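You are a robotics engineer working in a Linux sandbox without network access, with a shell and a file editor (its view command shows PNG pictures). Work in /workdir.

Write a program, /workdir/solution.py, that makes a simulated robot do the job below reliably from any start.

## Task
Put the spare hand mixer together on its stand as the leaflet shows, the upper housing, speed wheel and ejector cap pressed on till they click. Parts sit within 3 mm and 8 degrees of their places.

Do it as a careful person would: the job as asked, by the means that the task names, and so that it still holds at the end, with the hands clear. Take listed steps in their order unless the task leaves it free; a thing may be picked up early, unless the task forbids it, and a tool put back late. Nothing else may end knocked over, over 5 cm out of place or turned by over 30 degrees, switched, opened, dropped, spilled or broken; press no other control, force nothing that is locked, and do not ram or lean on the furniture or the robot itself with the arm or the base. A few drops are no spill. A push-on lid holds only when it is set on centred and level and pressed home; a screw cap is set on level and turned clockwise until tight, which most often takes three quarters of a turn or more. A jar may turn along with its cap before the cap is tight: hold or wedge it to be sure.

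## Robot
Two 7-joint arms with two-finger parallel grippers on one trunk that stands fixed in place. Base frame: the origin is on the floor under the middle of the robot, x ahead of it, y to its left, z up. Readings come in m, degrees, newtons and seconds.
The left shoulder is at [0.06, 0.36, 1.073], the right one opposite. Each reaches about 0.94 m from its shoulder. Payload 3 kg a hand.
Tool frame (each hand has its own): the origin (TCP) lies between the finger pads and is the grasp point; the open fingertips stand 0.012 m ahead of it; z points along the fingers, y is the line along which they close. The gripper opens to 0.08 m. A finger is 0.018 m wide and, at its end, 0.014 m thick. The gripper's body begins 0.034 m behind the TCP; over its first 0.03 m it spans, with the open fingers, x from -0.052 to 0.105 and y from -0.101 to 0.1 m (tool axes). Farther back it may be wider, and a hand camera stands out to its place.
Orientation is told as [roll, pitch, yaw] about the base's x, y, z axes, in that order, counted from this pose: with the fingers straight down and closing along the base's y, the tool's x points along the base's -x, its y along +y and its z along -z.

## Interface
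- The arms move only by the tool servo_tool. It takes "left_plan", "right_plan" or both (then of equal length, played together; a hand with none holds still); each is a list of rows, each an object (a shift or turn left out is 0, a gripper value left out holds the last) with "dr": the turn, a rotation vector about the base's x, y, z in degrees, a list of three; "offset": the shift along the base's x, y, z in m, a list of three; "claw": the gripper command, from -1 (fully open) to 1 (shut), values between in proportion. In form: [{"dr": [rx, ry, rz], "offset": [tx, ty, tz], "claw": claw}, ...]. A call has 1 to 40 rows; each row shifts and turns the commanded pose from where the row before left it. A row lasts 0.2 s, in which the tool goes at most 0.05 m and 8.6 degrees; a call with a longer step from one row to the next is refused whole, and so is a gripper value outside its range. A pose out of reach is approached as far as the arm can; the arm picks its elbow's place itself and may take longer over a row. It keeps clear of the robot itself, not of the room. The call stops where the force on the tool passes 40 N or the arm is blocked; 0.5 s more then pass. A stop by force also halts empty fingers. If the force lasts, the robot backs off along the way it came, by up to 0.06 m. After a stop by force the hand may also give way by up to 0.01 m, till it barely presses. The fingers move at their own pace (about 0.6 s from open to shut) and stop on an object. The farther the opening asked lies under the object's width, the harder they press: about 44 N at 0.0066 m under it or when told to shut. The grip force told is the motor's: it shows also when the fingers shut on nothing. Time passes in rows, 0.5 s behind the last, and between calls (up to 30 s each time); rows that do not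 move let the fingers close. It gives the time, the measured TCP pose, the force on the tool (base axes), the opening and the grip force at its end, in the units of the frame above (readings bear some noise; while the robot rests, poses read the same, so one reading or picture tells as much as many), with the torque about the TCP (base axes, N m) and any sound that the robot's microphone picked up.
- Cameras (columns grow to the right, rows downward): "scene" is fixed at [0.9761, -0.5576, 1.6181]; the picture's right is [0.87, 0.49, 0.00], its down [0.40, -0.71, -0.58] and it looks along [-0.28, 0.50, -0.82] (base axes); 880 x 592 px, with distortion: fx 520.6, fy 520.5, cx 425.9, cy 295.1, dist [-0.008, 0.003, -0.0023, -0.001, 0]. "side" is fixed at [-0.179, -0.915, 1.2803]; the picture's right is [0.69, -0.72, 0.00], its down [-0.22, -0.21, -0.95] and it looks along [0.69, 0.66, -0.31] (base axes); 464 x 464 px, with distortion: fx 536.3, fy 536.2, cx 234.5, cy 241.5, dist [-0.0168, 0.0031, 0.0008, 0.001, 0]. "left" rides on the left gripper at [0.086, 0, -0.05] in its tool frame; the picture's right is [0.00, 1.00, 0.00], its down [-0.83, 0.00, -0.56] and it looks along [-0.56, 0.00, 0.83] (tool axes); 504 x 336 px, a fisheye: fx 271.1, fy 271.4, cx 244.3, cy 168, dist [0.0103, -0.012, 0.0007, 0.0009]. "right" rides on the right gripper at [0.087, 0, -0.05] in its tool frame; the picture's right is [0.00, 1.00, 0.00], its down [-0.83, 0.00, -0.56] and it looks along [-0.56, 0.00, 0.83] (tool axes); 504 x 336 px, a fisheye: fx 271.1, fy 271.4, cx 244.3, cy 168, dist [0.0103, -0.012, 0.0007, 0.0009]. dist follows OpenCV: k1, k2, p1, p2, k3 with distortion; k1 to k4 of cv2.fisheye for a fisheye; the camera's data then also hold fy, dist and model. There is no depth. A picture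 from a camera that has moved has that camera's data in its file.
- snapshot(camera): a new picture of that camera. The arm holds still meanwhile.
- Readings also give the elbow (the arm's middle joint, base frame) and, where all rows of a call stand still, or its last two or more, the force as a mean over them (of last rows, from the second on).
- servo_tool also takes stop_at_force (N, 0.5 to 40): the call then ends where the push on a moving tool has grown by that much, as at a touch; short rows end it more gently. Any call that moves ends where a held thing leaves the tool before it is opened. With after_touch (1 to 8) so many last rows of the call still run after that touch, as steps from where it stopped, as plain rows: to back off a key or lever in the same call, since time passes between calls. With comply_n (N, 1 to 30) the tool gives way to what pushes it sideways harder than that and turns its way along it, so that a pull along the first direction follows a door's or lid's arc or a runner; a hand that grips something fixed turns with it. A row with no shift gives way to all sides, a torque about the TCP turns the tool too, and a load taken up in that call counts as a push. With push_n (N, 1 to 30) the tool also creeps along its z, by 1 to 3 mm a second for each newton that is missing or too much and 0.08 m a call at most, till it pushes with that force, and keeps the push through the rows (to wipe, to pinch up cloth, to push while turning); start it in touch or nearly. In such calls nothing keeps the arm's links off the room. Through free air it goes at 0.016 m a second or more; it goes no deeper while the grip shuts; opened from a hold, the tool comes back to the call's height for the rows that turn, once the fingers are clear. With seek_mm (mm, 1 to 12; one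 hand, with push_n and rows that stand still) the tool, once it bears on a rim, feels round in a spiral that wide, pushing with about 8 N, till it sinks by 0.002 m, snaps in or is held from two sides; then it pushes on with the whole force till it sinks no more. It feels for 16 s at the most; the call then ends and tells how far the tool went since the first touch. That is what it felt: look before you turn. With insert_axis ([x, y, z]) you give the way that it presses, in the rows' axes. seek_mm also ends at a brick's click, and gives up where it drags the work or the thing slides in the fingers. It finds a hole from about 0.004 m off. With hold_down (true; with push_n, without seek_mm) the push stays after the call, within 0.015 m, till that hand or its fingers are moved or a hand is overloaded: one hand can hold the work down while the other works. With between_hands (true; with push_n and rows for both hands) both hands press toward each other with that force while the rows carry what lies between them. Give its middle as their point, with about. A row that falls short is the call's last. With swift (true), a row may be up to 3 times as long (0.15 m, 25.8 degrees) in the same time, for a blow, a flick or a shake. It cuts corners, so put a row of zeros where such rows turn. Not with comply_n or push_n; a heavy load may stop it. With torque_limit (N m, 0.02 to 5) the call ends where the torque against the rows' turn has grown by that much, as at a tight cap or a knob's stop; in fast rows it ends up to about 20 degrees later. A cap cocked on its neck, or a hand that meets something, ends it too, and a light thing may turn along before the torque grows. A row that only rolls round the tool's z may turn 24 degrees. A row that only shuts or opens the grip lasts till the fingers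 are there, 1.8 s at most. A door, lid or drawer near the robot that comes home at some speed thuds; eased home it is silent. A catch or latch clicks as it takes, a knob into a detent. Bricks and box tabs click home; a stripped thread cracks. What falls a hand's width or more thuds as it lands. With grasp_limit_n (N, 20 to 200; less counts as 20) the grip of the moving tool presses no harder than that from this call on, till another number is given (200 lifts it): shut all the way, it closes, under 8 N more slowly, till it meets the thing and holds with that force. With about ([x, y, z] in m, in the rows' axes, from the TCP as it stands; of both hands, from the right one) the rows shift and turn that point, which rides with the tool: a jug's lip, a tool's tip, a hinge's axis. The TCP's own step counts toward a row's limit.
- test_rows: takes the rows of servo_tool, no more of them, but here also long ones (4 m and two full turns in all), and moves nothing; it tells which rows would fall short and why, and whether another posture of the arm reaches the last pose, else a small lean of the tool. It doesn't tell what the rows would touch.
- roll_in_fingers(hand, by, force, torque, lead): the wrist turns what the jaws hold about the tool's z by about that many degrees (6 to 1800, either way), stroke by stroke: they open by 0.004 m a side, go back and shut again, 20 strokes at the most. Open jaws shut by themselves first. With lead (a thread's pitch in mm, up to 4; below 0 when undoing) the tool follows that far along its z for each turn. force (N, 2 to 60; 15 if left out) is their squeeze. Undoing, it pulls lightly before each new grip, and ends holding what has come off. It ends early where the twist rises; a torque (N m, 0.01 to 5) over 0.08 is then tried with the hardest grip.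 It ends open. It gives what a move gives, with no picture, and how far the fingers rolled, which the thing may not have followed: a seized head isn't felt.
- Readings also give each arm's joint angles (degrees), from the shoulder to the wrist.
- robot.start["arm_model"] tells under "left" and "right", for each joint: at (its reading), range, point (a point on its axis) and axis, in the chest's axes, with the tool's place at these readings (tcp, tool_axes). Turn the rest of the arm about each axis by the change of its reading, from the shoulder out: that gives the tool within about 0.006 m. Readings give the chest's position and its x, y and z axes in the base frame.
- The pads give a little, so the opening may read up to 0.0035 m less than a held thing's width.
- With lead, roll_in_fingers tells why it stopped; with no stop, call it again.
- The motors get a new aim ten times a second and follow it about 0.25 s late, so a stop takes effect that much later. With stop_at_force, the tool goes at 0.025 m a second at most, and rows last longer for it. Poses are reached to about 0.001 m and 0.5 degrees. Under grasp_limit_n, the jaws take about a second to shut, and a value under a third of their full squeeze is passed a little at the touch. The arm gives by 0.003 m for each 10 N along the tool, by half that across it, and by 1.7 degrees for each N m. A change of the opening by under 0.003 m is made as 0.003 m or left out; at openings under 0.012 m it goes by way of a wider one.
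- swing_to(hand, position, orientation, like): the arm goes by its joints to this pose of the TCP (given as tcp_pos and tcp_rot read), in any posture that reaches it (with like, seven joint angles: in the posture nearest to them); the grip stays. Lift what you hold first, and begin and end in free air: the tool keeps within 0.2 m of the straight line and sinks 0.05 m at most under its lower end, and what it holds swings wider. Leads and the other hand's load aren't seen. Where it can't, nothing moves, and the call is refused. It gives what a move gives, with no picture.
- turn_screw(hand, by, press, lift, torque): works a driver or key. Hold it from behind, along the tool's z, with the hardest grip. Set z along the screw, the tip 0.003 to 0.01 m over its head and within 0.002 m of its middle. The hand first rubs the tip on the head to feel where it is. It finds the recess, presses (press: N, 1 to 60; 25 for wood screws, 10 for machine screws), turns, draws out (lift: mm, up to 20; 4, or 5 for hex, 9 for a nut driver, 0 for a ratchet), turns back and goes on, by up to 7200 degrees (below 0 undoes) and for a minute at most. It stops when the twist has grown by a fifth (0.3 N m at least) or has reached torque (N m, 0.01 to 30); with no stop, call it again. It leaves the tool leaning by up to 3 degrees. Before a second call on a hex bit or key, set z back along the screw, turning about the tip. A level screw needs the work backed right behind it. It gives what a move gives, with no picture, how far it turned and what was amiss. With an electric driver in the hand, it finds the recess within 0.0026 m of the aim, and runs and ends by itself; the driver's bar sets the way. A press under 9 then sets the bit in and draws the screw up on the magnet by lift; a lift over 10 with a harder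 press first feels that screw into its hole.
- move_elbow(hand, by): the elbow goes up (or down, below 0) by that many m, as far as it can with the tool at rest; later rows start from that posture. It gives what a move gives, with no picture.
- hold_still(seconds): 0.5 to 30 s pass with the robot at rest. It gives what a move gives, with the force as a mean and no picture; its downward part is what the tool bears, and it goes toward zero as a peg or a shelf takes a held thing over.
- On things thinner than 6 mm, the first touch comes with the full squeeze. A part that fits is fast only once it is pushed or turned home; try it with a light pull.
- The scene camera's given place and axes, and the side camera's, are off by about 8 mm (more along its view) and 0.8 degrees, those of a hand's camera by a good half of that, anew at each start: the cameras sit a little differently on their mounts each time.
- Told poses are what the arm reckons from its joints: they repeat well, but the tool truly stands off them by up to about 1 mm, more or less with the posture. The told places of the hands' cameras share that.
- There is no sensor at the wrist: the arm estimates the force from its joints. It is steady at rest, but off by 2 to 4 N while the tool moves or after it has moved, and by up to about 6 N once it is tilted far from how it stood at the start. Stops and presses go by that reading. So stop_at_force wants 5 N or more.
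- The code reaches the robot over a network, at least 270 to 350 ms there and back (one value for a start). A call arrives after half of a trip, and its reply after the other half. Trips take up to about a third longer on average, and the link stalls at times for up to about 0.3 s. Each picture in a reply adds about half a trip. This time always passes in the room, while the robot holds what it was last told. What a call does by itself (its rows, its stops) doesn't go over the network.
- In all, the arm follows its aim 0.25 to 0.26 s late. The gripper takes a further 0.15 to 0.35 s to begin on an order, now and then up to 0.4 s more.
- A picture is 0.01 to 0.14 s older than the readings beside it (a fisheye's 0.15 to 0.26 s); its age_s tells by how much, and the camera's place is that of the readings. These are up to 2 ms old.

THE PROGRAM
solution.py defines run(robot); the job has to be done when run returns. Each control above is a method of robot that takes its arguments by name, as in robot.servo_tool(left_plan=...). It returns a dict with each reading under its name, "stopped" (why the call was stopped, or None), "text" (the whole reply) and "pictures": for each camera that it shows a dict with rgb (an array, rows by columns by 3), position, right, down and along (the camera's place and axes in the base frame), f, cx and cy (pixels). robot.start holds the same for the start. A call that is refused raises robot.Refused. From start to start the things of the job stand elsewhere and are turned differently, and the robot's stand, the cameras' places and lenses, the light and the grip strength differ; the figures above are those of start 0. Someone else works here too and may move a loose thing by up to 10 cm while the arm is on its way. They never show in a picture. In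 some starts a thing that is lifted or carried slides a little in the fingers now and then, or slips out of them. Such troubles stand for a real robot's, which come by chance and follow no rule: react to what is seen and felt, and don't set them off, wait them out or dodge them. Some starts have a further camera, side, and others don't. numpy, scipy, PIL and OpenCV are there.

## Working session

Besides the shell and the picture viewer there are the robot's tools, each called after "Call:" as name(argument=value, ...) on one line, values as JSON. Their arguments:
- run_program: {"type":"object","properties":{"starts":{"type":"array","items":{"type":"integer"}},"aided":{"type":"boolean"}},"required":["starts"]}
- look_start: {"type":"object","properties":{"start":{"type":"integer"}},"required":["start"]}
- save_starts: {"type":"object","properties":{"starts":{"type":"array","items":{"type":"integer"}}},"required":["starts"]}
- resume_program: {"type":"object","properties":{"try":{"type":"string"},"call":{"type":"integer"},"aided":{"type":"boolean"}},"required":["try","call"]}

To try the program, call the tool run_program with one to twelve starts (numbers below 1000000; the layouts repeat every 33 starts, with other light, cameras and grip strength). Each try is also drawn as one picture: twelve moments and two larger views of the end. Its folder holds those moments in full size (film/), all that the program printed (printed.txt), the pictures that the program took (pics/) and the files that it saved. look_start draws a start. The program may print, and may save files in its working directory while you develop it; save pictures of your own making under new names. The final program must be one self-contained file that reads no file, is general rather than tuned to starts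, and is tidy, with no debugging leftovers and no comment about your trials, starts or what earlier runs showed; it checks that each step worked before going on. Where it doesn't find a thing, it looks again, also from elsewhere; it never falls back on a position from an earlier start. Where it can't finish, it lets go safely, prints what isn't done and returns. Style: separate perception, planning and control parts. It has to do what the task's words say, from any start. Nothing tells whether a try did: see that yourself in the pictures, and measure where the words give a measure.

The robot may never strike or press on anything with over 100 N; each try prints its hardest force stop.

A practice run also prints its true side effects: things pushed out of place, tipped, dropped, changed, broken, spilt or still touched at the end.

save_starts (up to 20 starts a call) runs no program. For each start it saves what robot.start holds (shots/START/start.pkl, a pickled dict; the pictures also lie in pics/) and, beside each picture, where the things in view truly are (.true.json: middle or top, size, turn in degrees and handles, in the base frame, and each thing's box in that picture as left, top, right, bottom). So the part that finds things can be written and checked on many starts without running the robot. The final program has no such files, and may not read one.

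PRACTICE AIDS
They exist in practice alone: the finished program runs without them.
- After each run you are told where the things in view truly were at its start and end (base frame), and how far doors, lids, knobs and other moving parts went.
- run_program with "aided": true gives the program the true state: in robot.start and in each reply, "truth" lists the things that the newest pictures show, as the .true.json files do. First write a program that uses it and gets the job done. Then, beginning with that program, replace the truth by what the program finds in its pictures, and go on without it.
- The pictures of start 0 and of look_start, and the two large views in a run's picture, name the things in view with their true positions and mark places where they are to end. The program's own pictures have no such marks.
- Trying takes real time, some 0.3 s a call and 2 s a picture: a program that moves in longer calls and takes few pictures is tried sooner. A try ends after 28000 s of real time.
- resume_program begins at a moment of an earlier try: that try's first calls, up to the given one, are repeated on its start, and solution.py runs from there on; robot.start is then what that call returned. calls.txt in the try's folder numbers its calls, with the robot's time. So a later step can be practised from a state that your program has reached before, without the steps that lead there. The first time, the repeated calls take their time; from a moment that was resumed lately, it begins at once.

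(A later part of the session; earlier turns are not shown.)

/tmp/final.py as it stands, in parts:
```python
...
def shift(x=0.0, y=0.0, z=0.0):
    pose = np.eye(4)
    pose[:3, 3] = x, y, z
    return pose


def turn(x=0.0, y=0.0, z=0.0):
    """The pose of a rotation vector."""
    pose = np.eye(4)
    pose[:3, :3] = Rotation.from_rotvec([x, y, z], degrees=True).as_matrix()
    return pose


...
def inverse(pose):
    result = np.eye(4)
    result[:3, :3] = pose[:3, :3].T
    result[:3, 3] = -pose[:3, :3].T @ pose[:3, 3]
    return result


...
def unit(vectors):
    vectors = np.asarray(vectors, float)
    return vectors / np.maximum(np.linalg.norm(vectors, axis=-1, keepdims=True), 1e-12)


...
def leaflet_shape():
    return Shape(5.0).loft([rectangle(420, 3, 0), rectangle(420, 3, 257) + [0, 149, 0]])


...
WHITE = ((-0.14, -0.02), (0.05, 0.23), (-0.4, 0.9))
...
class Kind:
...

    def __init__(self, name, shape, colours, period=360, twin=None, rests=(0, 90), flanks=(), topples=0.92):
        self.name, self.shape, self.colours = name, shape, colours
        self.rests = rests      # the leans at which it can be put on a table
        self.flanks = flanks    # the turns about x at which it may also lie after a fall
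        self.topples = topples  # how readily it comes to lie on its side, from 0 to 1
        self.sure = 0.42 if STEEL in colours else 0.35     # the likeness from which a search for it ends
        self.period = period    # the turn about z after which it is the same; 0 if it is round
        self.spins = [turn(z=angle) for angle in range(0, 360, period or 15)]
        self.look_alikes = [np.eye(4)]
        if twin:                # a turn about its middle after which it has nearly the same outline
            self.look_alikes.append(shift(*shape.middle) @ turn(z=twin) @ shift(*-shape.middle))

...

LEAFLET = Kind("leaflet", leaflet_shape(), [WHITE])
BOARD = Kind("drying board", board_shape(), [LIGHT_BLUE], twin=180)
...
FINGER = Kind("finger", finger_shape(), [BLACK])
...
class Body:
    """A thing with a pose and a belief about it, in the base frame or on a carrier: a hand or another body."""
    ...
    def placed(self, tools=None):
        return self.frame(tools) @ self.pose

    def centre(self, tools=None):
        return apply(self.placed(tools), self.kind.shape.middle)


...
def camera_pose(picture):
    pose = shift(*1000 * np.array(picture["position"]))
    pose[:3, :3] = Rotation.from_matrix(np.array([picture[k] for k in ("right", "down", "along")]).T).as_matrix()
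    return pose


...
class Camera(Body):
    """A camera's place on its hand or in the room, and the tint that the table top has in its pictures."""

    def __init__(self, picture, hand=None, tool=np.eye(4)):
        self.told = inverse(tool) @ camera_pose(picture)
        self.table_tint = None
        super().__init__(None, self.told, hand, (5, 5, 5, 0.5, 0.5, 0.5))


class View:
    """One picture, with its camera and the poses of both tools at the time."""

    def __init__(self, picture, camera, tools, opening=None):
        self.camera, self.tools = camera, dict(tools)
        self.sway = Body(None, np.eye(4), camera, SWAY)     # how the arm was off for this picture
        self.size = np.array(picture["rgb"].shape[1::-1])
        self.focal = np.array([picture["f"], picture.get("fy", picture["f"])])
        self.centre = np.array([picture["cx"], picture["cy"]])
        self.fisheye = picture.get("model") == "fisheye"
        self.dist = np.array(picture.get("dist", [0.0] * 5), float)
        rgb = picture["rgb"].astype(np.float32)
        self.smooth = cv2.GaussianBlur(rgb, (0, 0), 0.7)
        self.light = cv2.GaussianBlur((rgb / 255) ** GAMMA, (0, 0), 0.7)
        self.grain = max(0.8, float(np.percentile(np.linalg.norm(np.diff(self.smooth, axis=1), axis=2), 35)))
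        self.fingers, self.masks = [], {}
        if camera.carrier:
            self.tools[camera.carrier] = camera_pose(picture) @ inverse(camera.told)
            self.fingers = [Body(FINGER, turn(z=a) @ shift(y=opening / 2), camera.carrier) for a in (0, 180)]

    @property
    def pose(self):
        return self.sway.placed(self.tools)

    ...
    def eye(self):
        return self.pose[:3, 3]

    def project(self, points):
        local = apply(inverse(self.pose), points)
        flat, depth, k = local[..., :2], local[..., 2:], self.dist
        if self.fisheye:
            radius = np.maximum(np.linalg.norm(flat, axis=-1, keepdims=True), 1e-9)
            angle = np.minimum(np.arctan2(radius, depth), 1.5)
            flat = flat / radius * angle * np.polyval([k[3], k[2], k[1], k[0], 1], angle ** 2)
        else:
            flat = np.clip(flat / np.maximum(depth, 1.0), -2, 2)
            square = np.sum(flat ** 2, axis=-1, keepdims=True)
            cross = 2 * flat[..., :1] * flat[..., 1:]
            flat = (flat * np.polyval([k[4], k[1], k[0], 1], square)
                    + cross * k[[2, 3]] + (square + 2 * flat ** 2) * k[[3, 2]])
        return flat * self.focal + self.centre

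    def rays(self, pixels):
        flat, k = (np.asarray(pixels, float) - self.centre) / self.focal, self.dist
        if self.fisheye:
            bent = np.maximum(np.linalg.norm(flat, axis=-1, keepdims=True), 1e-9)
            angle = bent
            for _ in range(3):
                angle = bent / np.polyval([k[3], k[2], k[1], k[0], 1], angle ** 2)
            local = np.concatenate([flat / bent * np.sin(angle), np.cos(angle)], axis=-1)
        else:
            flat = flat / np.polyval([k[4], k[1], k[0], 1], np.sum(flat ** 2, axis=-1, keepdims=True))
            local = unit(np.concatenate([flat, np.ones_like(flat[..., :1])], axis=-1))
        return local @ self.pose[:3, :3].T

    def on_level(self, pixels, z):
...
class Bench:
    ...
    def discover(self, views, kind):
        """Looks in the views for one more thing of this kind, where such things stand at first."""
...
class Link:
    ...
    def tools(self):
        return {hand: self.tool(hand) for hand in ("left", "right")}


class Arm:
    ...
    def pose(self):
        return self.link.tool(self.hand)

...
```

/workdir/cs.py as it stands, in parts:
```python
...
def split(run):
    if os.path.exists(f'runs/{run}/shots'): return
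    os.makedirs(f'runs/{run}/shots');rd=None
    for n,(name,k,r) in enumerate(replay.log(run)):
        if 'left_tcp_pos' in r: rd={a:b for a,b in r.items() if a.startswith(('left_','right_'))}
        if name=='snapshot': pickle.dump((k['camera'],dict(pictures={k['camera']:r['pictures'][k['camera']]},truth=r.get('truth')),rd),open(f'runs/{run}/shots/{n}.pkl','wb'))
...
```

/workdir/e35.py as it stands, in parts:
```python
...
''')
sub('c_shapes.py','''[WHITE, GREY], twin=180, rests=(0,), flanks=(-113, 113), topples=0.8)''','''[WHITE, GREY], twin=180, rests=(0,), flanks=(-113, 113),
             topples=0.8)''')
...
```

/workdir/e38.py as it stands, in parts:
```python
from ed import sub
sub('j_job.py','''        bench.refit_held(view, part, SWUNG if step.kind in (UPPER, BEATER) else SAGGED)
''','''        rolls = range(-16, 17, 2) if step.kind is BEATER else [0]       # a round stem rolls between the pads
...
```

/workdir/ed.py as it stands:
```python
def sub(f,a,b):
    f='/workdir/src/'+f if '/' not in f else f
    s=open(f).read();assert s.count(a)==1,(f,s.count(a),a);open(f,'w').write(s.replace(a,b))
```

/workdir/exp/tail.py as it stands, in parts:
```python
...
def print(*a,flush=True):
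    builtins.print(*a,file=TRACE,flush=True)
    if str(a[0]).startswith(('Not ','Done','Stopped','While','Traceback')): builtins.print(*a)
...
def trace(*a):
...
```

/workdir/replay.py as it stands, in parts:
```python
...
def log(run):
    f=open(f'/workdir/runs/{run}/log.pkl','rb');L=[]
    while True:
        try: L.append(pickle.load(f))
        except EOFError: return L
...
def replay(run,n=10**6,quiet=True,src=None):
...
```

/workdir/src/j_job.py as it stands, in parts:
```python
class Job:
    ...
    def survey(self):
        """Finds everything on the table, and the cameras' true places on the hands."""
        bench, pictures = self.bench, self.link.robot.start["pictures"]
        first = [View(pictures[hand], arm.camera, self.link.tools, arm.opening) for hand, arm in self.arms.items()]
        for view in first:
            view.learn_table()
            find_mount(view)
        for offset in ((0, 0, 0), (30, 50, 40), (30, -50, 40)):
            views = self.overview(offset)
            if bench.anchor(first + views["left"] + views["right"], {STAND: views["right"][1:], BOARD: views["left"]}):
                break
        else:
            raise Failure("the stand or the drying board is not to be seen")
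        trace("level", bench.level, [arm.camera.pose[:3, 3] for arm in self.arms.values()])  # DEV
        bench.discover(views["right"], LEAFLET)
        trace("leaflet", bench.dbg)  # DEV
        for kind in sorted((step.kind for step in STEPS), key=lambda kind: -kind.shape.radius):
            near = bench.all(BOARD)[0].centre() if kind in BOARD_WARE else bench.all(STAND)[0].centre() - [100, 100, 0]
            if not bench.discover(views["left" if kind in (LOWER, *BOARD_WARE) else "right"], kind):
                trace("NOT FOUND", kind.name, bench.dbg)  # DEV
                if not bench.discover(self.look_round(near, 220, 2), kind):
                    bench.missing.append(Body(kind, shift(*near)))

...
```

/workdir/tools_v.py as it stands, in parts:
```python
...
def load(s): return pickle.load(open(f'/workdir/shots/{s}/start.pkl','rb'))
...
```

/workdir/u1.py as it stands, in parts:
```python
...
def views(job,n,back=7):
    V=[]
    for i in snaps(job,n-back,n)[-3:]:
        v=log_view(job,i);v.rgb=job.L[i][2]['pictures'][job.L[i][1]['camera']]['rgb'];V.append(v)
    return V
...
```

```bash
cd /workdir && cat src/f_find.py; cat src/g_bench.py
```

```text
def find_mount(view):
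    """Finds how a hand's camera sits on its mount, from the two finger pads in its picture."""
    camera, reach, guesses = view.camera, 45, []
    for along in range(-15, 16, 3):
        camera.pose = camera.told @ shift(z=along)
        pads = [Edges(view, finger) for finger in view.fingers]
        scores = [pad.scores(reach, by_colour=False) for pad in pads]
        guesses.append((*peak(sum(ndimage.maximum_filter(s, 5) for s in scores)), camera.pose, pads, scores))
    common, _, camera.pose, pads, scores = max(guesses, key=lambda guess: guess[1])
    column, row = common + reach
    for pad, score in zip(pads, scores):
        pad.assume(common + peak(np.pad(score, 3)[row:row + 7, column:column + 7])[0])
    solve(pads, [camera])
    fit([(view, finger) for finger in view.fingers], [camera])


def aligned(view, body, others, reach):
    """The score and the edges of the body under the best shift of the picture by up to reach mm."""
    edges = Edges(view, body, others, most=400)
    pixels = int(np.clip(reach * view.scale(body.centre(view.tools)), 2, MARGIN - 4))
    offset, score = peak(edges.scores(pixels, by_colour=STEEL not in body.kind.colours))
    return score * min(1, 2 * edges.in_sight), edges.assume(offset)


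def converge(views, body, others, reach):
    """Shifts the body by up to reach along each axis to where the views agree with it best, and tells the score."""
    steps = np.stack(np.meshgrid(*(np.linspace(-r, r, 2 * int(r / 1.5) + 1) for r in reach)), axis=-1).reshape(-1, 3)
    total, centre = 0.0, body.centre()
    for view in views:
        edges, shifts = Edges(view, body, others, most=150), view.project(centre + steps) - view.project(centre)
        pixels = int(min(np.abs(shifts).max() + 2, MARGIN - 4))
        scores = ndimage.maximum_filter(edges.scores(pixels, by_colour=STEEL not in body.kind.colours), 4)
        column, row = np.clip(np.round(shifts).astype(int) + pixels, 0, 2 * pixels).T
        total = total + scores[row, column] * min(1, 2 * edges.in_sight) / len(views)
    total -= 0.01 * np.sum((steps / reach) ** 2, axis=1)
    body.pose = body.prior = shift(*steps[np.argmax(total)]) @ body.pose
    return total.max()


def match_all(views, body, others):
    """Fits the body to several views, each of which may be a little off, and tells how like it is."""
    unknowns = [body, *(view.sway for view in views)]
    solve([aligned(view, body, others, max(2, body.kind.shape.radius / 12))[1] for view in views], unknowns)
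    fit([(view, body) for view in views], unknowns, others, (4, 3, 2, 2))
    value = likeness(views, body, others)
    for view in views:
        value *= np.exp(-np.sum(view.sway.pose[:3, 3] ** 2) / 200)
        view.sway.pose = np.eye(4)
    return value


def likeness(views, body, others):
    """How well the views show the body where it is believed to be; nearer and freer views count more."""
    seen = [Edges(view, body, others) for view in views]
    weights = np.array([edges.weights.sum() * edges.in_sight + 1e-6 for edges in seen])
    sight = min(1, 3 * max(edges.in_sight for edges in seen))
    return sight * float(weights @ [edges.likeness() for edges in seen] / weights.sum())


def right_way_up(views, knob):
    """The share of the views of a knob's ends that show the dark bore in its foot, and none in its top."""
    votes = []
    for view, end in product(views, (turn(x=180), shift(z=knob.kind.shape.bounds[1, 2]))):
        face = knob.pose @ end
        if angle_between(face[:3, 2], view.eye - face[:3, 3]) < 65:
            pixels = view.project(apply(face, [[0, 0, 0], *circle(6.5, 0)]))
            middle, *ring = sample(view.tints, pixels[None])[0, :, 2]
            votes.append((middle < np.median(ring) - 0.4) == (end[2, 2] < 0))
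    return np.mean(votes) if votes else 1.0


def best_match(view, body, poses, others, reach, keep=3):
    """Tries the body at these poses, each within reach mm, refines the best and tells how like it is."""
    tried = []
    for body.pose in poses:
        tried.append((*aligned(view, body, others, reach), body.pose))
    results = []
    for _, edges, pose in sorted(tried, key=lambda t: -t[0])[:keep]:
        body.pose = body.prior = pose
        solve([edges], [body])
        fit([(view, body)], [body], others)
        results.append((likeness([view], body, others), body.pose, pose))
    value, body.pose, body.prior = max(results, key=lambda result: result[0])
    return value


def colour_spots(view, kind, level, others):
    """Where patches of the kind's colour and size lie over the table, the clearest first."""
    shape, cell = kind.shape, 2.0
    ground = np.meshgrid(*(np.arange(low, high, cell) for low, high in WORK_AREA.T))
    points = np.dstack([*ground, np.full_like(ground[0], level + min(0.6 * shape.bounds[1, 2], 40))])
    pixels = view.project(points)
    free = 1 - cv2.dilate(view.covered([*others, *view.fingers]), np.ones((5, 5), np.uint8))
    mask = sample(view.coloured(kind.colours[:1]) * free, pixels) * view.shows(pixels)
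    width = (12 if kind is MOTOR else min(0.4 * shape.radius, 60)) / cell
    narrow, wide = (cv2.GaussianBlur(mask, (0, 0), k * width, borderType=cv2.BORDER_CONSTANT) for k in (1, 2))
    response = narrow - 0.8 * wide
    peaks = (response == ndimage.maximum_filter(response, int(3 * width) + 1)) & (response > 0.02)
    return list(points[peaks][np.argsort(-response[peaks])])


def distinct(kind, poses):
    """The poses without those that are much like an earlier one."""
    kept = []
    for pose in poses:
        if not any(kind.alike(pose, other) for other in kept):
            kept.append(pose)
    return kept


def swivelled(kind, rest, spots, level):
    """The poses of a thing that rests on the level in this way, at each spot and turned every way."""
    shape, poses = kind.shape, []
    for yaw in np.arange(0, max(kind.period, 1) if lean(rest) < 1 else 360, np.clip(600 / shape.radius, 6, 20)):
        pose = shift(z=level) @ turn(z=yaw) @ rest
        poses += [shift(*spot[:2] - apply(pose, shape.middle)[:2]) @ pose for spot in spots]
    return poses


def variations(kind, pose, random):
    """The pose turned about the thing's middle: far about each of its axes, and a little in any way."""
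    axes = np.eye(3)[:3 if kind.period else 2]
    turns = [*(axis * angle for axis in axes for angle in (-90, -45, -20, 20, 45, 90, 180)),
             *random.normal(size=(8, 3)) * 200 / kind.shape.radius]
    return [pose @ shift(*kind.shape.middle) @ turn(*vector) @ shift(*-kind.shape.middle) for vector in turns]


def recognise(view, kind, spots, level, others):
    """The thing of this kind that best fits one of the spots, standing on the level."""
    poses = swivelled(kind, np.eye(4), spots, level)
    if kind is LEAFLET:
        poses = [pose for pose in poses if pose[0, 1] > 0.7]    # its page faces the robot
    body = Body(kind, np.eye(4), spread=LEANING if kind is BEATER else RESTING)
    return body if poses and best_match(view, body, poses, others, 6 + 0.3 * kind.shape.radius, 5) > 0.2 else None


class ColourVolume:
    """A grid in a box of space that tells where all the views show one of some colours."""

    def __init__(self, views, colours, others, level, low, high, cell):
        self.low, self.cell = np.maximum(low, [*WORK_AREA[0], level - 2 * cell]), cell
        grid = np.stack(np.meshgrid(*map(np.arange, self.low, high, [cell] * 3), indexing="ij"), axis=-1)
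        votes = voters = 0
        for view in views:
            mask = view.coloured(colours)
            rivals = [body for body in others if np.sum(view.covered([body]) * (mask - 0.25)) > 0]
            free = 1 - cv2.dilate(view.covered(rivals + view.fingers), np.ones((5, 5), np.uint8))
            free = (free * view.over_table(level)).astype(np.float32)
            pixels = view.project(grid.reshape(-1, grid.shape[2], 3))
            seen = sample(free, pixels) * view.shows(pixels)
            votes, voters = votes + seen * sample(mask, pixels), voters + seen
        self.values = (votes / np.maximum(voters, 1.7)).reshape(grid.shape[:3]) ** 2
        self.values[grid[..., 2] < level - cell] = 0

    def blurred(self, width):
        return ndimage.gaussian_filter(self.values, width / self.cell, mode="constant")

    def spots(self, width):
        """The middles of the patches of about this width, the clearest first."""
        response = self.blurred(width) - self.blurred(2.5 * width)
        peaks = response == ndimage.maximum_filter(response, int(5 * width / self.cell) | 1)
        peaks &= response > max(0.004, 0.15 * response.max())
        return list(self.low + self.cell * np.argwhere(peaks)[np.argsort(-response[peaks])])

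    def poses(self, shape, spot, chains=64):
        """Poses near the spot in which the shape lies best within the colour, the best first."""
        random, middle = np.random.default_rng(0), shape.cloud.mean(axis=0)
        points = random.permutation(shape.cloud)[:200] - middle
        turns, places = np.tile(np.eye(3), (chains, 1, 1)), np.tile(spot, (chains, 1))
        for width in np.geomspace(3, 0.03, 20):
            values = self.blurred(max(0.6 * self.cell, 0.15 * shape.radius * min(width, 0.6)))
            steps = random.normal(size=(chains, 80, 6)) * width * (np.arange(80) > 0)[:, None]
            twists = Rotation.from_rotvec(steps[..., 3:].reshape(-1, 3)).as_matrix().reshape(chains, 80, 3, 3)
            turns, places = twists @ turns[:, None], places[:, None] + steps[..., :3] * shape.radius * 0.4 / (1 + width)
            cells = (points @ turns.transpose(0, 1, 3, 2) + places[:, :, None] - self.low) / self.cell
            scores = ndimage.map_coordinates(values, np.moveaxis(cells, -1, 0), order=1).mean(axis=2)
            turns, places, scores = (v[np.arange(chains), scores.argmax(axis=1)] for v in (turns, places, scores))
        poses = np.tile(np.eye(4), (chains, 1, 1))
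        poses[:, :3, :3], poses[:, :3, 3] = turns, places - turns @ middle
        return [poses[i] for i in np.argsort(-scores) if scores[i] > 0.75 * scores.max()]


class Bench:
    """What is known about the things on the table."""

    SURE, DOUBTFUL = 0.4, 0.22      # the likeness from which a thing counts as seen, and below which it does not

    def __init__(self):
        self.level = TABLE_HEIGHT
        self.bodies = []
        self.missing = []       # parts that have to be searched for, each where it was last believed to be
        self.finds = []         # the kind and the place of all that searches have turned up since the last grip

    def all(self, kind):
        return [body for body in self.bodies if body.kind is kind]

    def loose(self, kind):
        return [body for body in self.all(kind) if body.carrier is None]

    def goal(self, step):
        return self.all(step.parent)[0].placed() @ step.seat

    def lose(self, body, tools=None):
        """Notes that a part's place is no longer known."""
        if body in self.bodies:
            self.bodies.remove(body)
            self.missing.append(Body(body.kind, body.placed(tools)))

    def regain(self, missing, body):
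        self.missing.remove(missing)
        self.bodies.append(body)
        self.finds.append((body.kind, body.centre()))

    def discover(self, views, kind):
        """Looks in the views for one more thing of this kind, where such things stand at first."""
        board = self.all(BOARD)[0] if kind in BOARD_WARE else None
        level = self.level + (BOARD_TOP if board else 0)
        guesses = []
        for view in views:
            if kind is BEATER:
                spots = [spot for spot in apply(board.pose, BOARD_SOCKETS)
                         if all(np.linalg.norm(spot - other.pose[:3, 3]) > 30 for other in self.all(BEATER))]
            else:
                spots = colour_spots(view, kind, level, [body for body in self.bodies if body is not board])
            if board:
                spots = [spot for spot in spots if board.kind.shape.spans(apply(inverse(board.pose), spot))]
            guesses.append(recognise(view, kind, spots[:3], level, self.bodies))
        poses = distinct(kind, [guess.pose @ twin for guess in guesses if guess for twin in kind.look_alikes])
        trials = [self.trial(views, Body(kind, pose, spread=LEANING if kind is BEATER else RESTING)) for pose in poses]
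        value, body = max(trials, key=worth, default=(0.0, None))
        self.dbg = [round(t[0], 2) for t in sorted(trials, key=worth)[::-1]]  # DEV
        if value < (self.SURE if kind.shape.radius < 120 else self.DOUBTFUL):
            return None
        self.bodies.append(body)
        return body

    def trial(self, views, body):
        """Fits a guessed body to the views; tells how much speaks for it, and the body."""
        value = match_all(views, body, self.bodies) * body.kind.odds(body.pose)
        if body.kind in (CAP, DIAL):
            value *= 0.5 + 0.5 * right_way_up(views, body)
        return value * (1 if self.bears(body) else 0.6) * (1 - self.buried(body)) ** 2, body

    def buried(self, body):
        """The share of the body that is inside other things."""
        points = apply(body.pose, body.kind.shape.cloud[::len(body.kind.shape.cloud) // 100 + 1])
        inside = [other.kind.shape.encloses(apply(inverse(other.placed()), points))
                  for other in self.bodies if other is not body and not other.held]
        return np.any(inside, axis=0).mean()

    def has_room(self, part, pose):
        """Tells whether a part on the table can slide to a pose without running into anything."""
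        here, there = (apply(place, part.kind.shape.cloud) for place in (part.pose, pose))
        others = self.cloud(without=[part])
        tree = KDTree(others[others[:, 2] > here[:, 2].min() + 3])
        gaps = [tree.query(here + share * (there - here), distance_upper_bound=6)[0].min()
                for share in (0, 0.3, 0.65, 1)]
        return (here[:, 2].min() < self.level + 25 and there[:, 0].min() > WORK_AREA[0, 0] + 25
                and min(gaps[1:]) >= min(gaps[0], 5))

    def bears(self, body):
        """Tells whether the body rests on the table or on something else, rather than floats or sinks in."""
        points = apply(body.pose, body.kind.shape.cloud)
        height = points[:, 2].min() - self.level
        if height < 3 or not self.bodies:
            return abs(height) < 3
        supports = self.cloud(self.all(UPPER) if lean(body.pose) > 30 else ())     # nothing stays lying on its dome
        return KDTree(supports).query(points)[0].min() < 6.5

    def traces(self, views, kind, centre, reach):
        """The places within reach of the centre where a thing of this kind may be, the likeliest first."""
        low, high = (np.r_[centre[:2] + sign * reach, self.level + z] for sign, z in ((-1, 0), (1, 170)))
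        volume = ColourVolume(views, kind.colours[:1], self.bodies, self.level, low, high, 3.0)
        spots = volume.spots(12 if kind is BEATER else max(4, 0.28 * kind.shape.radius))
        pages = [KDTree(apply(leaflet.pose, LEAFLET.shape.cloud)) for leaflet in self.all(LEAFLET)]
        return [spot for spot in spots if spot[2] - self.ground(spot, kind.shape.radius) < kind.shape.radius + 20
                and all(page.query(spot)[0] > 25 for page in pages)]

    def ground(self, point, reach):
        """The height of the highest thing within reach of the plumb line under a point."""
        cloud = self.cloud()
        under = (np.linalg.norm(cloud[:, :2] - point[:2], axis=1) < reach) & (cloud[:, 2] < point[2])
        return cloud[under, 2].max(initial=self.level)

    def cloud(self, without=()):
        """Points on all things that are not held."""
        return np.concatenate([apply(body.placed(), body.kind.shape.cloud)
                               for body in self.bodies if not body.held and body not in without])

    def retrieve(self, views, kind, spot, guesses):
        """The best trial of a thing of this kind that lies near the spot in whatever way, or in a guessed pose."""
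        shape, reach, random = kind.shape, 1.6 * kind.shape.radius + 8, np.random.default_rng(0)
        cell, level, slack = reach / 60 + 0.5, self.ground(spot + 5 * UP, 6), 5 + shape.radius / 4
        volume = ColourVolume(views, kind.colours, self.bodies, self.level, spot - reach, spot + reach, cell)
        poses, patches = distinct(kind, volume.poses(shape, spot)), volume.spots(0.4 * shape.radius)
        spots = [spot, *(patch for patch in patches[:1] if np.linalg.norm(patch - spot) > slack)]

        def best_of(poses, reach, count):
            bodies = [Body(kind, pose, spread=TUMBLED) for pose in poses]
            bodies.sort(key=lambda body: -converge(views, body, self.bodies, reach) * kind.odds(body.pose))
            return [self.trial(views, Body(kind, pose, spread=TUMBLED))
                    for pose in distinct(kind, [body.pose for body in bodies])[:count]]

        trials = best_of(guesses, (5, 5, 3), 4) + best_of(poses, (6, 6, 6), 8)
        trials += best_of([pose for rest in kind.ways_to_lie() for pose in swivelled(kind, rest, spots, level)],
                          (slack, slack, 2), 8)
        for _ in range(3):
            leaders = distinct(kind, [body.pose for _, body in sorted(trials, key=worth, reverse=True)])[:3]
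            trials += best_of([varied for pose in leaders for varied in variations(kind, pose, random)], (6, 6, 6), 8)
        value, body = max(trials, key=worth)
        self.dbg = [(round(t[0], 2), round(lean(t[1].pose))) for t in sorted(trials, key=worth)[::-1][:5]];self.trials = trials  # DEV
        body.strayed = True
        if kind in (SPRING, BRUSH) and lean(body.pose) > 90:    # these are the same upside down
            body.pose = body.pose @ shift(*shape.middle) @ turn(x=180) @ shift(*-shape.middle)
        if kind.period == 0:
            body.pose = body.pose @ turn(z=np.degrees(np.arctan2(body.pose[2, 1], body.pose[2, 0])))
        self.lay_flat(views, body, level)
        return value * (0.88 if len(views) < 2 else 1), body

    def trust(self, body):
        """A factor on a find's worth, which falls with each time that the like was found there in vain."""
        near = 0.5 * body.kind.shape.radius + 12
        in_vain = sum(np.linalg.norm(centre - body.centre()) < near for kind, centre in self.finds if kind is body.kind)
        return 0.88 ** in_vain ** 2

    def lay_flat(self, views, body, level):
        """Puts a thing that nearly rests on the level in one of its ways exactly so, if the views agree."""
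        kind, found, centre = body.kind, body.pose, body.centre()
        ups = [(rest @ spin)[2, :3] for rest in kind.ways_to_lie() for spin in kind.spins]
        up = found[:3, :3] @ max(ups, key=lambda up: up @ found[2, :3])
        angle = angle_between(up, UP)
        flat = kind.laid(shift(*centre) @ turn(*unit(np.cross(up, UP)) * angle) @ shift(*-centre) @ found, level)
        if angle < min(18, 300 / kind.shape.radius) and abs(apply(flat, kind.shape.middle)[2] - centre[2]) < 5:
            before, body.pose = match_all(views, body, self.bodies), flat
            if match_all(views, body.believe(RESTING), self.bodies) < before - 0.08:
                body.pose = found
            elif lean(body.pose) < 1:
                body.stand_at(level)

    def anchor(self, views, showing):
        """Finds the large things, each in the views that show it, and calibrates on them; tells whether it could."""
        for _ in range(2):
            self.bodies.clear()
            anchors = [self.discover(its_views, kind) for kind, its_views in showing.items()]
            if None in anchors:
                return False
            self.calibrate(views, anchors)
        return True

    def calibrate(self, views, anchors):
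        """Fits the cameras' mounts, and the table's height, to large things that are seen from several places."""
        unknowns = [*{view.camera: None for view in views}, *anchors]
        for anchor in anchors:
            anchor.believe((20, 20, 10, 0.05, 0.05, 20))
        pads = [(view, finger) for view in views for finger in view.fingers]
        sightings = [(view, anchor) for view in views for anchor in anchors if Edges(view, anchor).in_sight > 0.4]
        solve([Edges(*pad).match(2) for pad in pads]
              + [aligned(view, anchor, self.bodies, 15)[1] for view, anchor in sightings], unknowns, 3)
        fit(pads + sightings, unknowns, self.bodies, (4, 3, 2, 2, 2))
        level = np.mean([anchor.pose[2, 3] for anchor in anchors])
        if abs(level - self.level) > 2.5:
            self.level = level
        for anchor in anchors:
            anchor.stand_at(self.level).believe((20, 20, 0.05, 0.02, 0.02, 20))
        fit(pads + sightings, unknowns, self.bodies, (2, 2))

    def refind(self, view, body):
        """Finds a resting thing anew near its believed place; it is left as it was if it is not there."""
        believed, kind = body.pose, body.kind
        yaws = np.array([-2, -1, 0, 1, 2]) * np.clip(400 / kind.shape.radius, 4, 15)
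        if kind.period == 0 or body.strayed:
            yaws = [0]
        body.believe(LEANING if kind in (BEATER, WHEEL) or lean(believed) > 3 else RESTING)
        results = []
        for twin in kind.look_alikes[:1 if body.strayed else 2]:
            poses = [nudged(believed, [0, 0, 0, 0, 0, yaw]) @ twin for yaw in yaws]
            results.append((best_match(view, body, poses, self.bodies, 6 if body.strayed else 12, 2), body.pose))
        value, body.pose = max(results, key=lambda result: result[0])
        self.dbg = [round(r[0], 2) for r in results]  # DEV
        if value < 0.3:
            body.pose = believed
            return False
        if kind.period == 0 and lean(believed) <= 3:
            body.pose = body.pose @ turn(z=heading(inverse(body.pose) @ believed))
        return True

    def refit(self, view, body, spread):
        """Corrects the pose of a thing that is near its believed place, and tells how like it is."""
        believed = body.pose
        if Edges(view, body, self.bodies).in_sight < 0.15:
            return 0.0
        body.believe(spread)
        value = best_match(view, body, [body.resting_pose()], self.bodies, 5)
        self.dbg = [round(value, 2)]  # DEV
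        if value < 0.3:
            body.pose = believed
        return value

    def refit_held(self, view, part, spread, rolls=(0,)):
        """Corrects the pose of a part in the fingers, where it can shift, swing, and maybe roll about its own axis."""
        tool, others = view.tools[part.carrier], [body for body in self.bodies if body is not part]
        level = Body(None, upright(tool @ turn(z=90), tool[2, 3]) @ turn(z=90))
        results = []
        for slide, roll in product((0, 5, 14), rolls):
            pinch = Body(None, np.eye(4), level, spread)
            seen = Body(part.kind, inverse(level.pose) @ tool @ part.pose @ turn(z=roll), pinch)
            if slide:
                solve([aligned(view, seen, others, slide)[1]], [pinch])
            fit([(view, seen)], [pinch], others)
            surprise = np.sum((difference(pinch.pose, np.eye(4)) / spread) ** 2)
            doubt = 0.008 * slide + 0.002 * abs(roll) + min(0.015 * surprise, 0.08)
            results.append((likeness([view], seen, others) - doubt, seen))
        value, seen = max(results, key=lambda result: result[0])
        self.dbg = [round(value, 2), difference(seen.carrier.pose, np.eye(4))]  # DEV
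        if value >= 0.25:
            part.pose = inverse(tool) @ seen.placed()
```

```bash
cd /workdir && python - <<'E'
import glob,json,collections
c=collections.Counter()
for f in glob.glob('runs/*/pics/000_*.json')+glob.glob('shots/*/pics/000_*.json'):
    if 'true' in f: continue
    d=json.load(open(f)); c[(f.split('_')[-1],d.get('model'))]+=1
print(c)
E
ls runs/031_start400 | head -20; cat fin; cat mk
```

```text
Counter({('left.json', 'fisheye'): 145, ('scene.json', 'radial'): 145, ('side.json', 'radial'): 145, ('right.json', 'fisheye'): 145})
calls.txt
film
film.png
pics
printed.txt
solution.py
#!/bin/bash
cd /workdir; cat src/*.py | grep -v '# DEV$' > ${1:-solution.py}; python -m py_compile ${1:-solution.py}
#!/bin/bash
cd /workdir; (cat src/*.py exp/tail.py exp/cases.py; echo "hook_cases(open('cases.pkl','wb'))"; echo "OPT=dict($1)") > solution.py; python -m py_compile solution.py
```

```bash
cd /workdir && export OMP_NUM_THREADS=1 OPENBLAS_NUM_THREADS=1 && mkdir -p old/v31pre && cp src/*.py old/v31pre/ && python - <<'E'
from ed import sub
sub('c_shapes.py','''    def __init__(self, name, shape, colours, period=360, twin=None, rests=(0, 90), flanks=(), topples=0.92):
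''','''    def __init__(self, name, shape, colours, period=360, twin=None, slides=(), rests=(0, 90), flanks=(), topples=0.92):
''')
sub('c_shapes.py','''        self.look_alikes = [np.eye(4)]
        if twin:                # a turn about its middle after which it has nearly the same outline
''','''        self.look_alikes = [shift(x) for x in (0, *slides)]     # moves that leave much of its outline the same
        if twin:
''')
sub('c_shapes.py','''leaflet_shape(), [WHITE])''','''leaflet_shape(), [WHITE], slides=np.r_[-330:0:55, 55:331:55])''')
sub('j_job.py','''bench.discover(views["right"], LEAFLET)''','''bench.discover(views["right"] + views["left"], LEAFLET)''')
sub('d_view.py','''    """A camera's place on its hand or in the room, and the tint that the table top has in its pictures."""

    def __init__(self, picture, hand=None, tool=np.eye(4)):''','''    """A camera's place on its hand, and the tint that the table top has in its pictures."""

    def __init__(self, picture, hand, tool):''')
sub('d_view.py','''    """One picture, with its camera and the poses of both tools at the time."""

    def __init__(self, picture, camera, tools, opening=None):
        self.camera, self.tools = camera, dict(tools)
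''','''    """One picture of a hand's fisheye camera, with the poses of both tools at the time."""

    def __init__(self, picture, camera, tools, opening):
        self.camera, self.tools = camera, {**tools, camera.carrier: camera_pose(picture) @ inverse(camera.told)}
''')
sub('d_view.py','''        self.fisheye = picture.get("model") == "fisheye"
        self.dist = np.array(picture.get("dist", [0.0] * 5), float)
''','''        self.lens = [*picture["dist"][3::-1], 1]
''')
sub('d_view.py','''        self.focal = np.array([picture["f"], picture.get("fy", picture["f"])])
''','''        self.focal = np.array([picture["f"], picture["fy"]])
''')
sub('d_view.py','''        self.fingers, self.masks = [], {}
        if camera.carrier:
            self.tools[camera.carrier] = camera_pose(picture) @ inverse(camera.told)
            self.fingers = [Body(FINGER, turn(z=a) @ shift(y=opening / 2), camera.carrier) for a in (0, 180)]
''','''        self.fingers = [Body(FINGER, turn(z=angle) @ shift(y=opening / 2), camera.carrier) for angle in (0, 180)]
        self.masks = {}
''')
sub('d_view.py','''        flat, depth, k = local[..., :2], local[..., 2:], self.dist
        if self.fisheye:
            radius = np.maximum(np.linalg.norm(flat, axis=-1, keepdims=True), 1e-9)
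            angle = np.minimum(np.arctan2(radius, depth), 1.5)
            flat = flat / radius * angle * np.polyval([k[3], k[2], k[1], k[0], 1], angle ** 2)
        else:
            flat = np.clip(flat / np.maximum(depth, 1.0), -2, 2)
            square = np.sum(flat ** 2, axis=-1, keepdims=True)
            cross = 2 * flat[..., :1] * flat[..., 1:]
            flat = (flat * np.polyval([k[4], k[1], k[0], 1], square)
                    + cross * k[[2, 3]] + (square + 2 * flat ** 2) * k[[3, 2]])
        return flat * self.focal + self.centre
''','''        radius = np.maximum(np.linalg.norm(local[..., :2], axis=-1, keepdims=True), 1e-9)
        angle = np.minimum(np.arctan2(radius, local[..., 2:]), 1.5)
        return local[..., :2] / radius * angle * np.polyval(self.lens, angle ** 2) * self.focal + self.centre
''')
sub('d_view.py','''        flat, k = (np.asarray(pixels, float) - self.centre) / self.focal, self.dist
        if self.fisheye:
            bent = np.maximum(np.linalg.norm(flat, axis=-1, keepdims=True), 1e-9)
            angle = bent
            for _ in range(3):
                angle = bent / np.polyval([k[3], k[2], k[1], k[0], 1], angle ** 2)
            local = np.concatenate([flat / bent * np.sin(angle), np.cos(angle)], axis=-1)
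        else:
            flat = flat / np.polyval([k[4], k[1], k[0], 1], np.sum(flat ** 2, axis=-1, keepdims=True))
            local = unit(np.concatenate([flat, np.ones_like(flat[..., :1])], axis=-1))
        return local @ self.pose[:3, :3].T
''','''        flat = (np.asarray(pixels, float) - self.centre) / self.focal
        angle = bent = np.maximum(np.linalg.norm(flat, axis=-1, keepdims=True), 1e-9)
        for _ in range(3):
            angle = bent / np.polyval(self.lens, angle ** 2)
        return np.concatenate([flat / bent * np.sin(angle), np.cos(angle)], axis=-1) @ self.pose[:3, :3].T
''')
E
./fin /tmp/final.py && python lint.py /tmp/final.py; awk 'length>120' /tmp/final.py | head; wc -l /tmp/final.py; python - <<'E'
import pickle,glob
f=sorted(glob.glob('/workdir/runs/030_start365/log.pkl'))[0]
L=pickle.load(open(f,'rb'))
for r in L[:8]:
    try:
        for k,p in r['pictures'].items(): print(k,{a:(b if a!='rgb' else b.shape) for a,b in p.items() if a in('dist','fy','model','f')})
    except Exception as e: print(type(r),e)
E
cat replay.py | head -60
```

```text
put_down unused local {'ghost'}
2323 /tmp/final.py
<class 'str'> string indices must be integers, not 'str'
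<class 'dict'> 'pictures'
scene {'f': 555.2, 'fy': 555.1, 'dist': array([-0.008 ,  0.003 , -0.0023, -0.001 ,  0.    ]), 'model': 'radial'}
right {'f': 271.1, 'fy': 271.4, 'dist': array([ 0.0103, -0.012 ,  0.0007,  0.0009]), 'model': 'fisheye'}
left {'f': 271.1, 'fy': 271.4, 'dist': array([ 0.0103, -0.012 ,  0.0007,  0.0009]), 'model': 'fisheye'}
side {'f': 597.3, 'fy': 597.1, 'dist': array([-0.0168,  0.0031,  0.0008,  0.001 ,  0.    ]), 'model': 'radial'}
"""replay a logged run offline with its own solution.py; returns (namespace, job) at call n"""
import pickle,sys,io,contextlib,os,numpy as np
class Stop(BaseException): pass
def log(run):
    f=open(f'/workdir/runs/{run}/log.pkl','rb');L=[]
    while True:
        try: L.append(pickle.load(f))
        except EOFError: return L
class Fake:
    class Refused(Exception): pass
    def __init__(s,L,n): s.L=L;s.start=L[0][2];s.i=0;s.n=n
    def __getattr__(s,name):
        def call(**k):
            if s.i>=min(s.n,len(s.L)-1): raise Stop
            s.i+=1;assert s.L[s.i][0]==name,(s.i,name,s.L[s.i][0]);return s.L[s.i][2]
        return call
def replay(run,n=10**6,quiet=True,src=None):
    ns={'__name__':'sol'};src=src or f'/workdir/runs/{run}/solution.py';exec(compile(open(src).read(),src,'exec'),ns)
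    jobs=[];init=ns['Job'].__init__
    def hook(s,*a): jobs.append(s);init(s,*a)
    ns['Job'].clear_away=lambda s:None
    ns['Job'].__init__=hook;cwd=os.getcwd();os.chdir('/tmp')
    ns['open']=lambda name,mode='r':open('/dev/null' if 'w' in mode else name,mode)
    try:
        with contextlib.redirect_stdout(io.StringIO() if quiet else sys.stdout): f=Fake(log(run),n);f.number=int(run.split('start')[1]);ns['run'](f)
    except Stop: pass
    except Exception as e: print('replay ended by',repr(e))
    os.chdir(cwd);return ns,jobs[0]
def export(ns,job):
    B=job.bench.bodies;B=[b for b in B if b.kind.name!='hand']
    st=dict(level=job.bench.level,reading=dict(job.link.reading),start={k:v for k,v in job.link.robot.start.items()},
      bodies=[(b.kind.name,b.pose,B.index(b.carrier) if b.carrier in B else b.carrier,b.height,b.strayed) if b.carrier in B or not hasattr(b.carrier,'pose') else (b.kind.name,b.placed(),None,None,False) for b in B],seated={ns['STEPS'].index(k):B.index(b) for k,b in job.seated.items()},missing=[(b.kind.name,b.pose) for b in job.bench.missing],
      arms=[dict(told=a.camera.told,pose=a.camera.pose,tint=a.camera.table_tint,load=B.index(a.load) if a.load else None,grasp=tuple(a.grasp) if a.grasp else None) for a in job.arms.values()])
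    return st
if __name__=='__main__':
    run,n=sys.argv[1],int(sys.argv[2]);ns,job=replay(run,n);os.makedirs('/workdir/states',exist_ok=True)
    pickle.dump(export(ns,job),open(f'/workdir/states/{run}_{n}.pkl','wb'));print('saved',len(job.seated),[a.load and a.load.kind.name for a in job.arms.values()])
```

```bash
cd /workdir && export OMP_NUM_THREADS=1 OPENBLAS_NUM_THREADS=1 && time python - <<'E'
import replay,numpy as np
ns,job=replay.replay('030_start365',src='/tmp/final.py',quiet=False,n=34)
for b in job.bench.bodies:
    if not b.held: print(b.kind.name,b.centre().round(0),round(ns['heading'](b.placed())))
print([m.kind.name for m in job.bench.missing])
E
```

```text
Stopped: (34, 'servo_tool', 'snapshot').
Not done: motor, worm wheel, worm wheel, brush holder, brush holder, speed switch, ejector yoke, ejector spring, upper housing, ejector cap, speed wheel, beater, beater.
stand [ 762. -105.  763.] -90
drying board [843. 220. 757.] -82
leaflet [1006. -238.  869.] -90
upper housing [ 838. -423.  791.] -90
lower housing [762. -89. 777.] -90
beater [868. 294. 819.] 8
beater [881. 216. 819.] 7
motor [660.  -5. 758.] -100
ejector yoke [ 657. -288.  752.] 68
speed switch [ 632. -477.  759.] 107
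worm wheel [800. 239. 770.] -1
worm wheel [809. 180. 770.] 5
brush holder [ 723. -364.  758.] 86
brush holder [ 603. -299.  758.] 103
speed wheel [ 776. -291.  747.] 9
ejector cap [ 706. -439.  749.] -4
ejector spring [792. 293. 756.] 0
[]
real	0m43.005s
user	0m42.540s
sys	0m0.452s
```

```bash
cd /workdir && ./fin && cp solution.py old/final32.py && mkdir -p old/v32 && cp src/*.py old/v32/ && grep -c "DEV\|trace(" solution.py
```

```text
0
```

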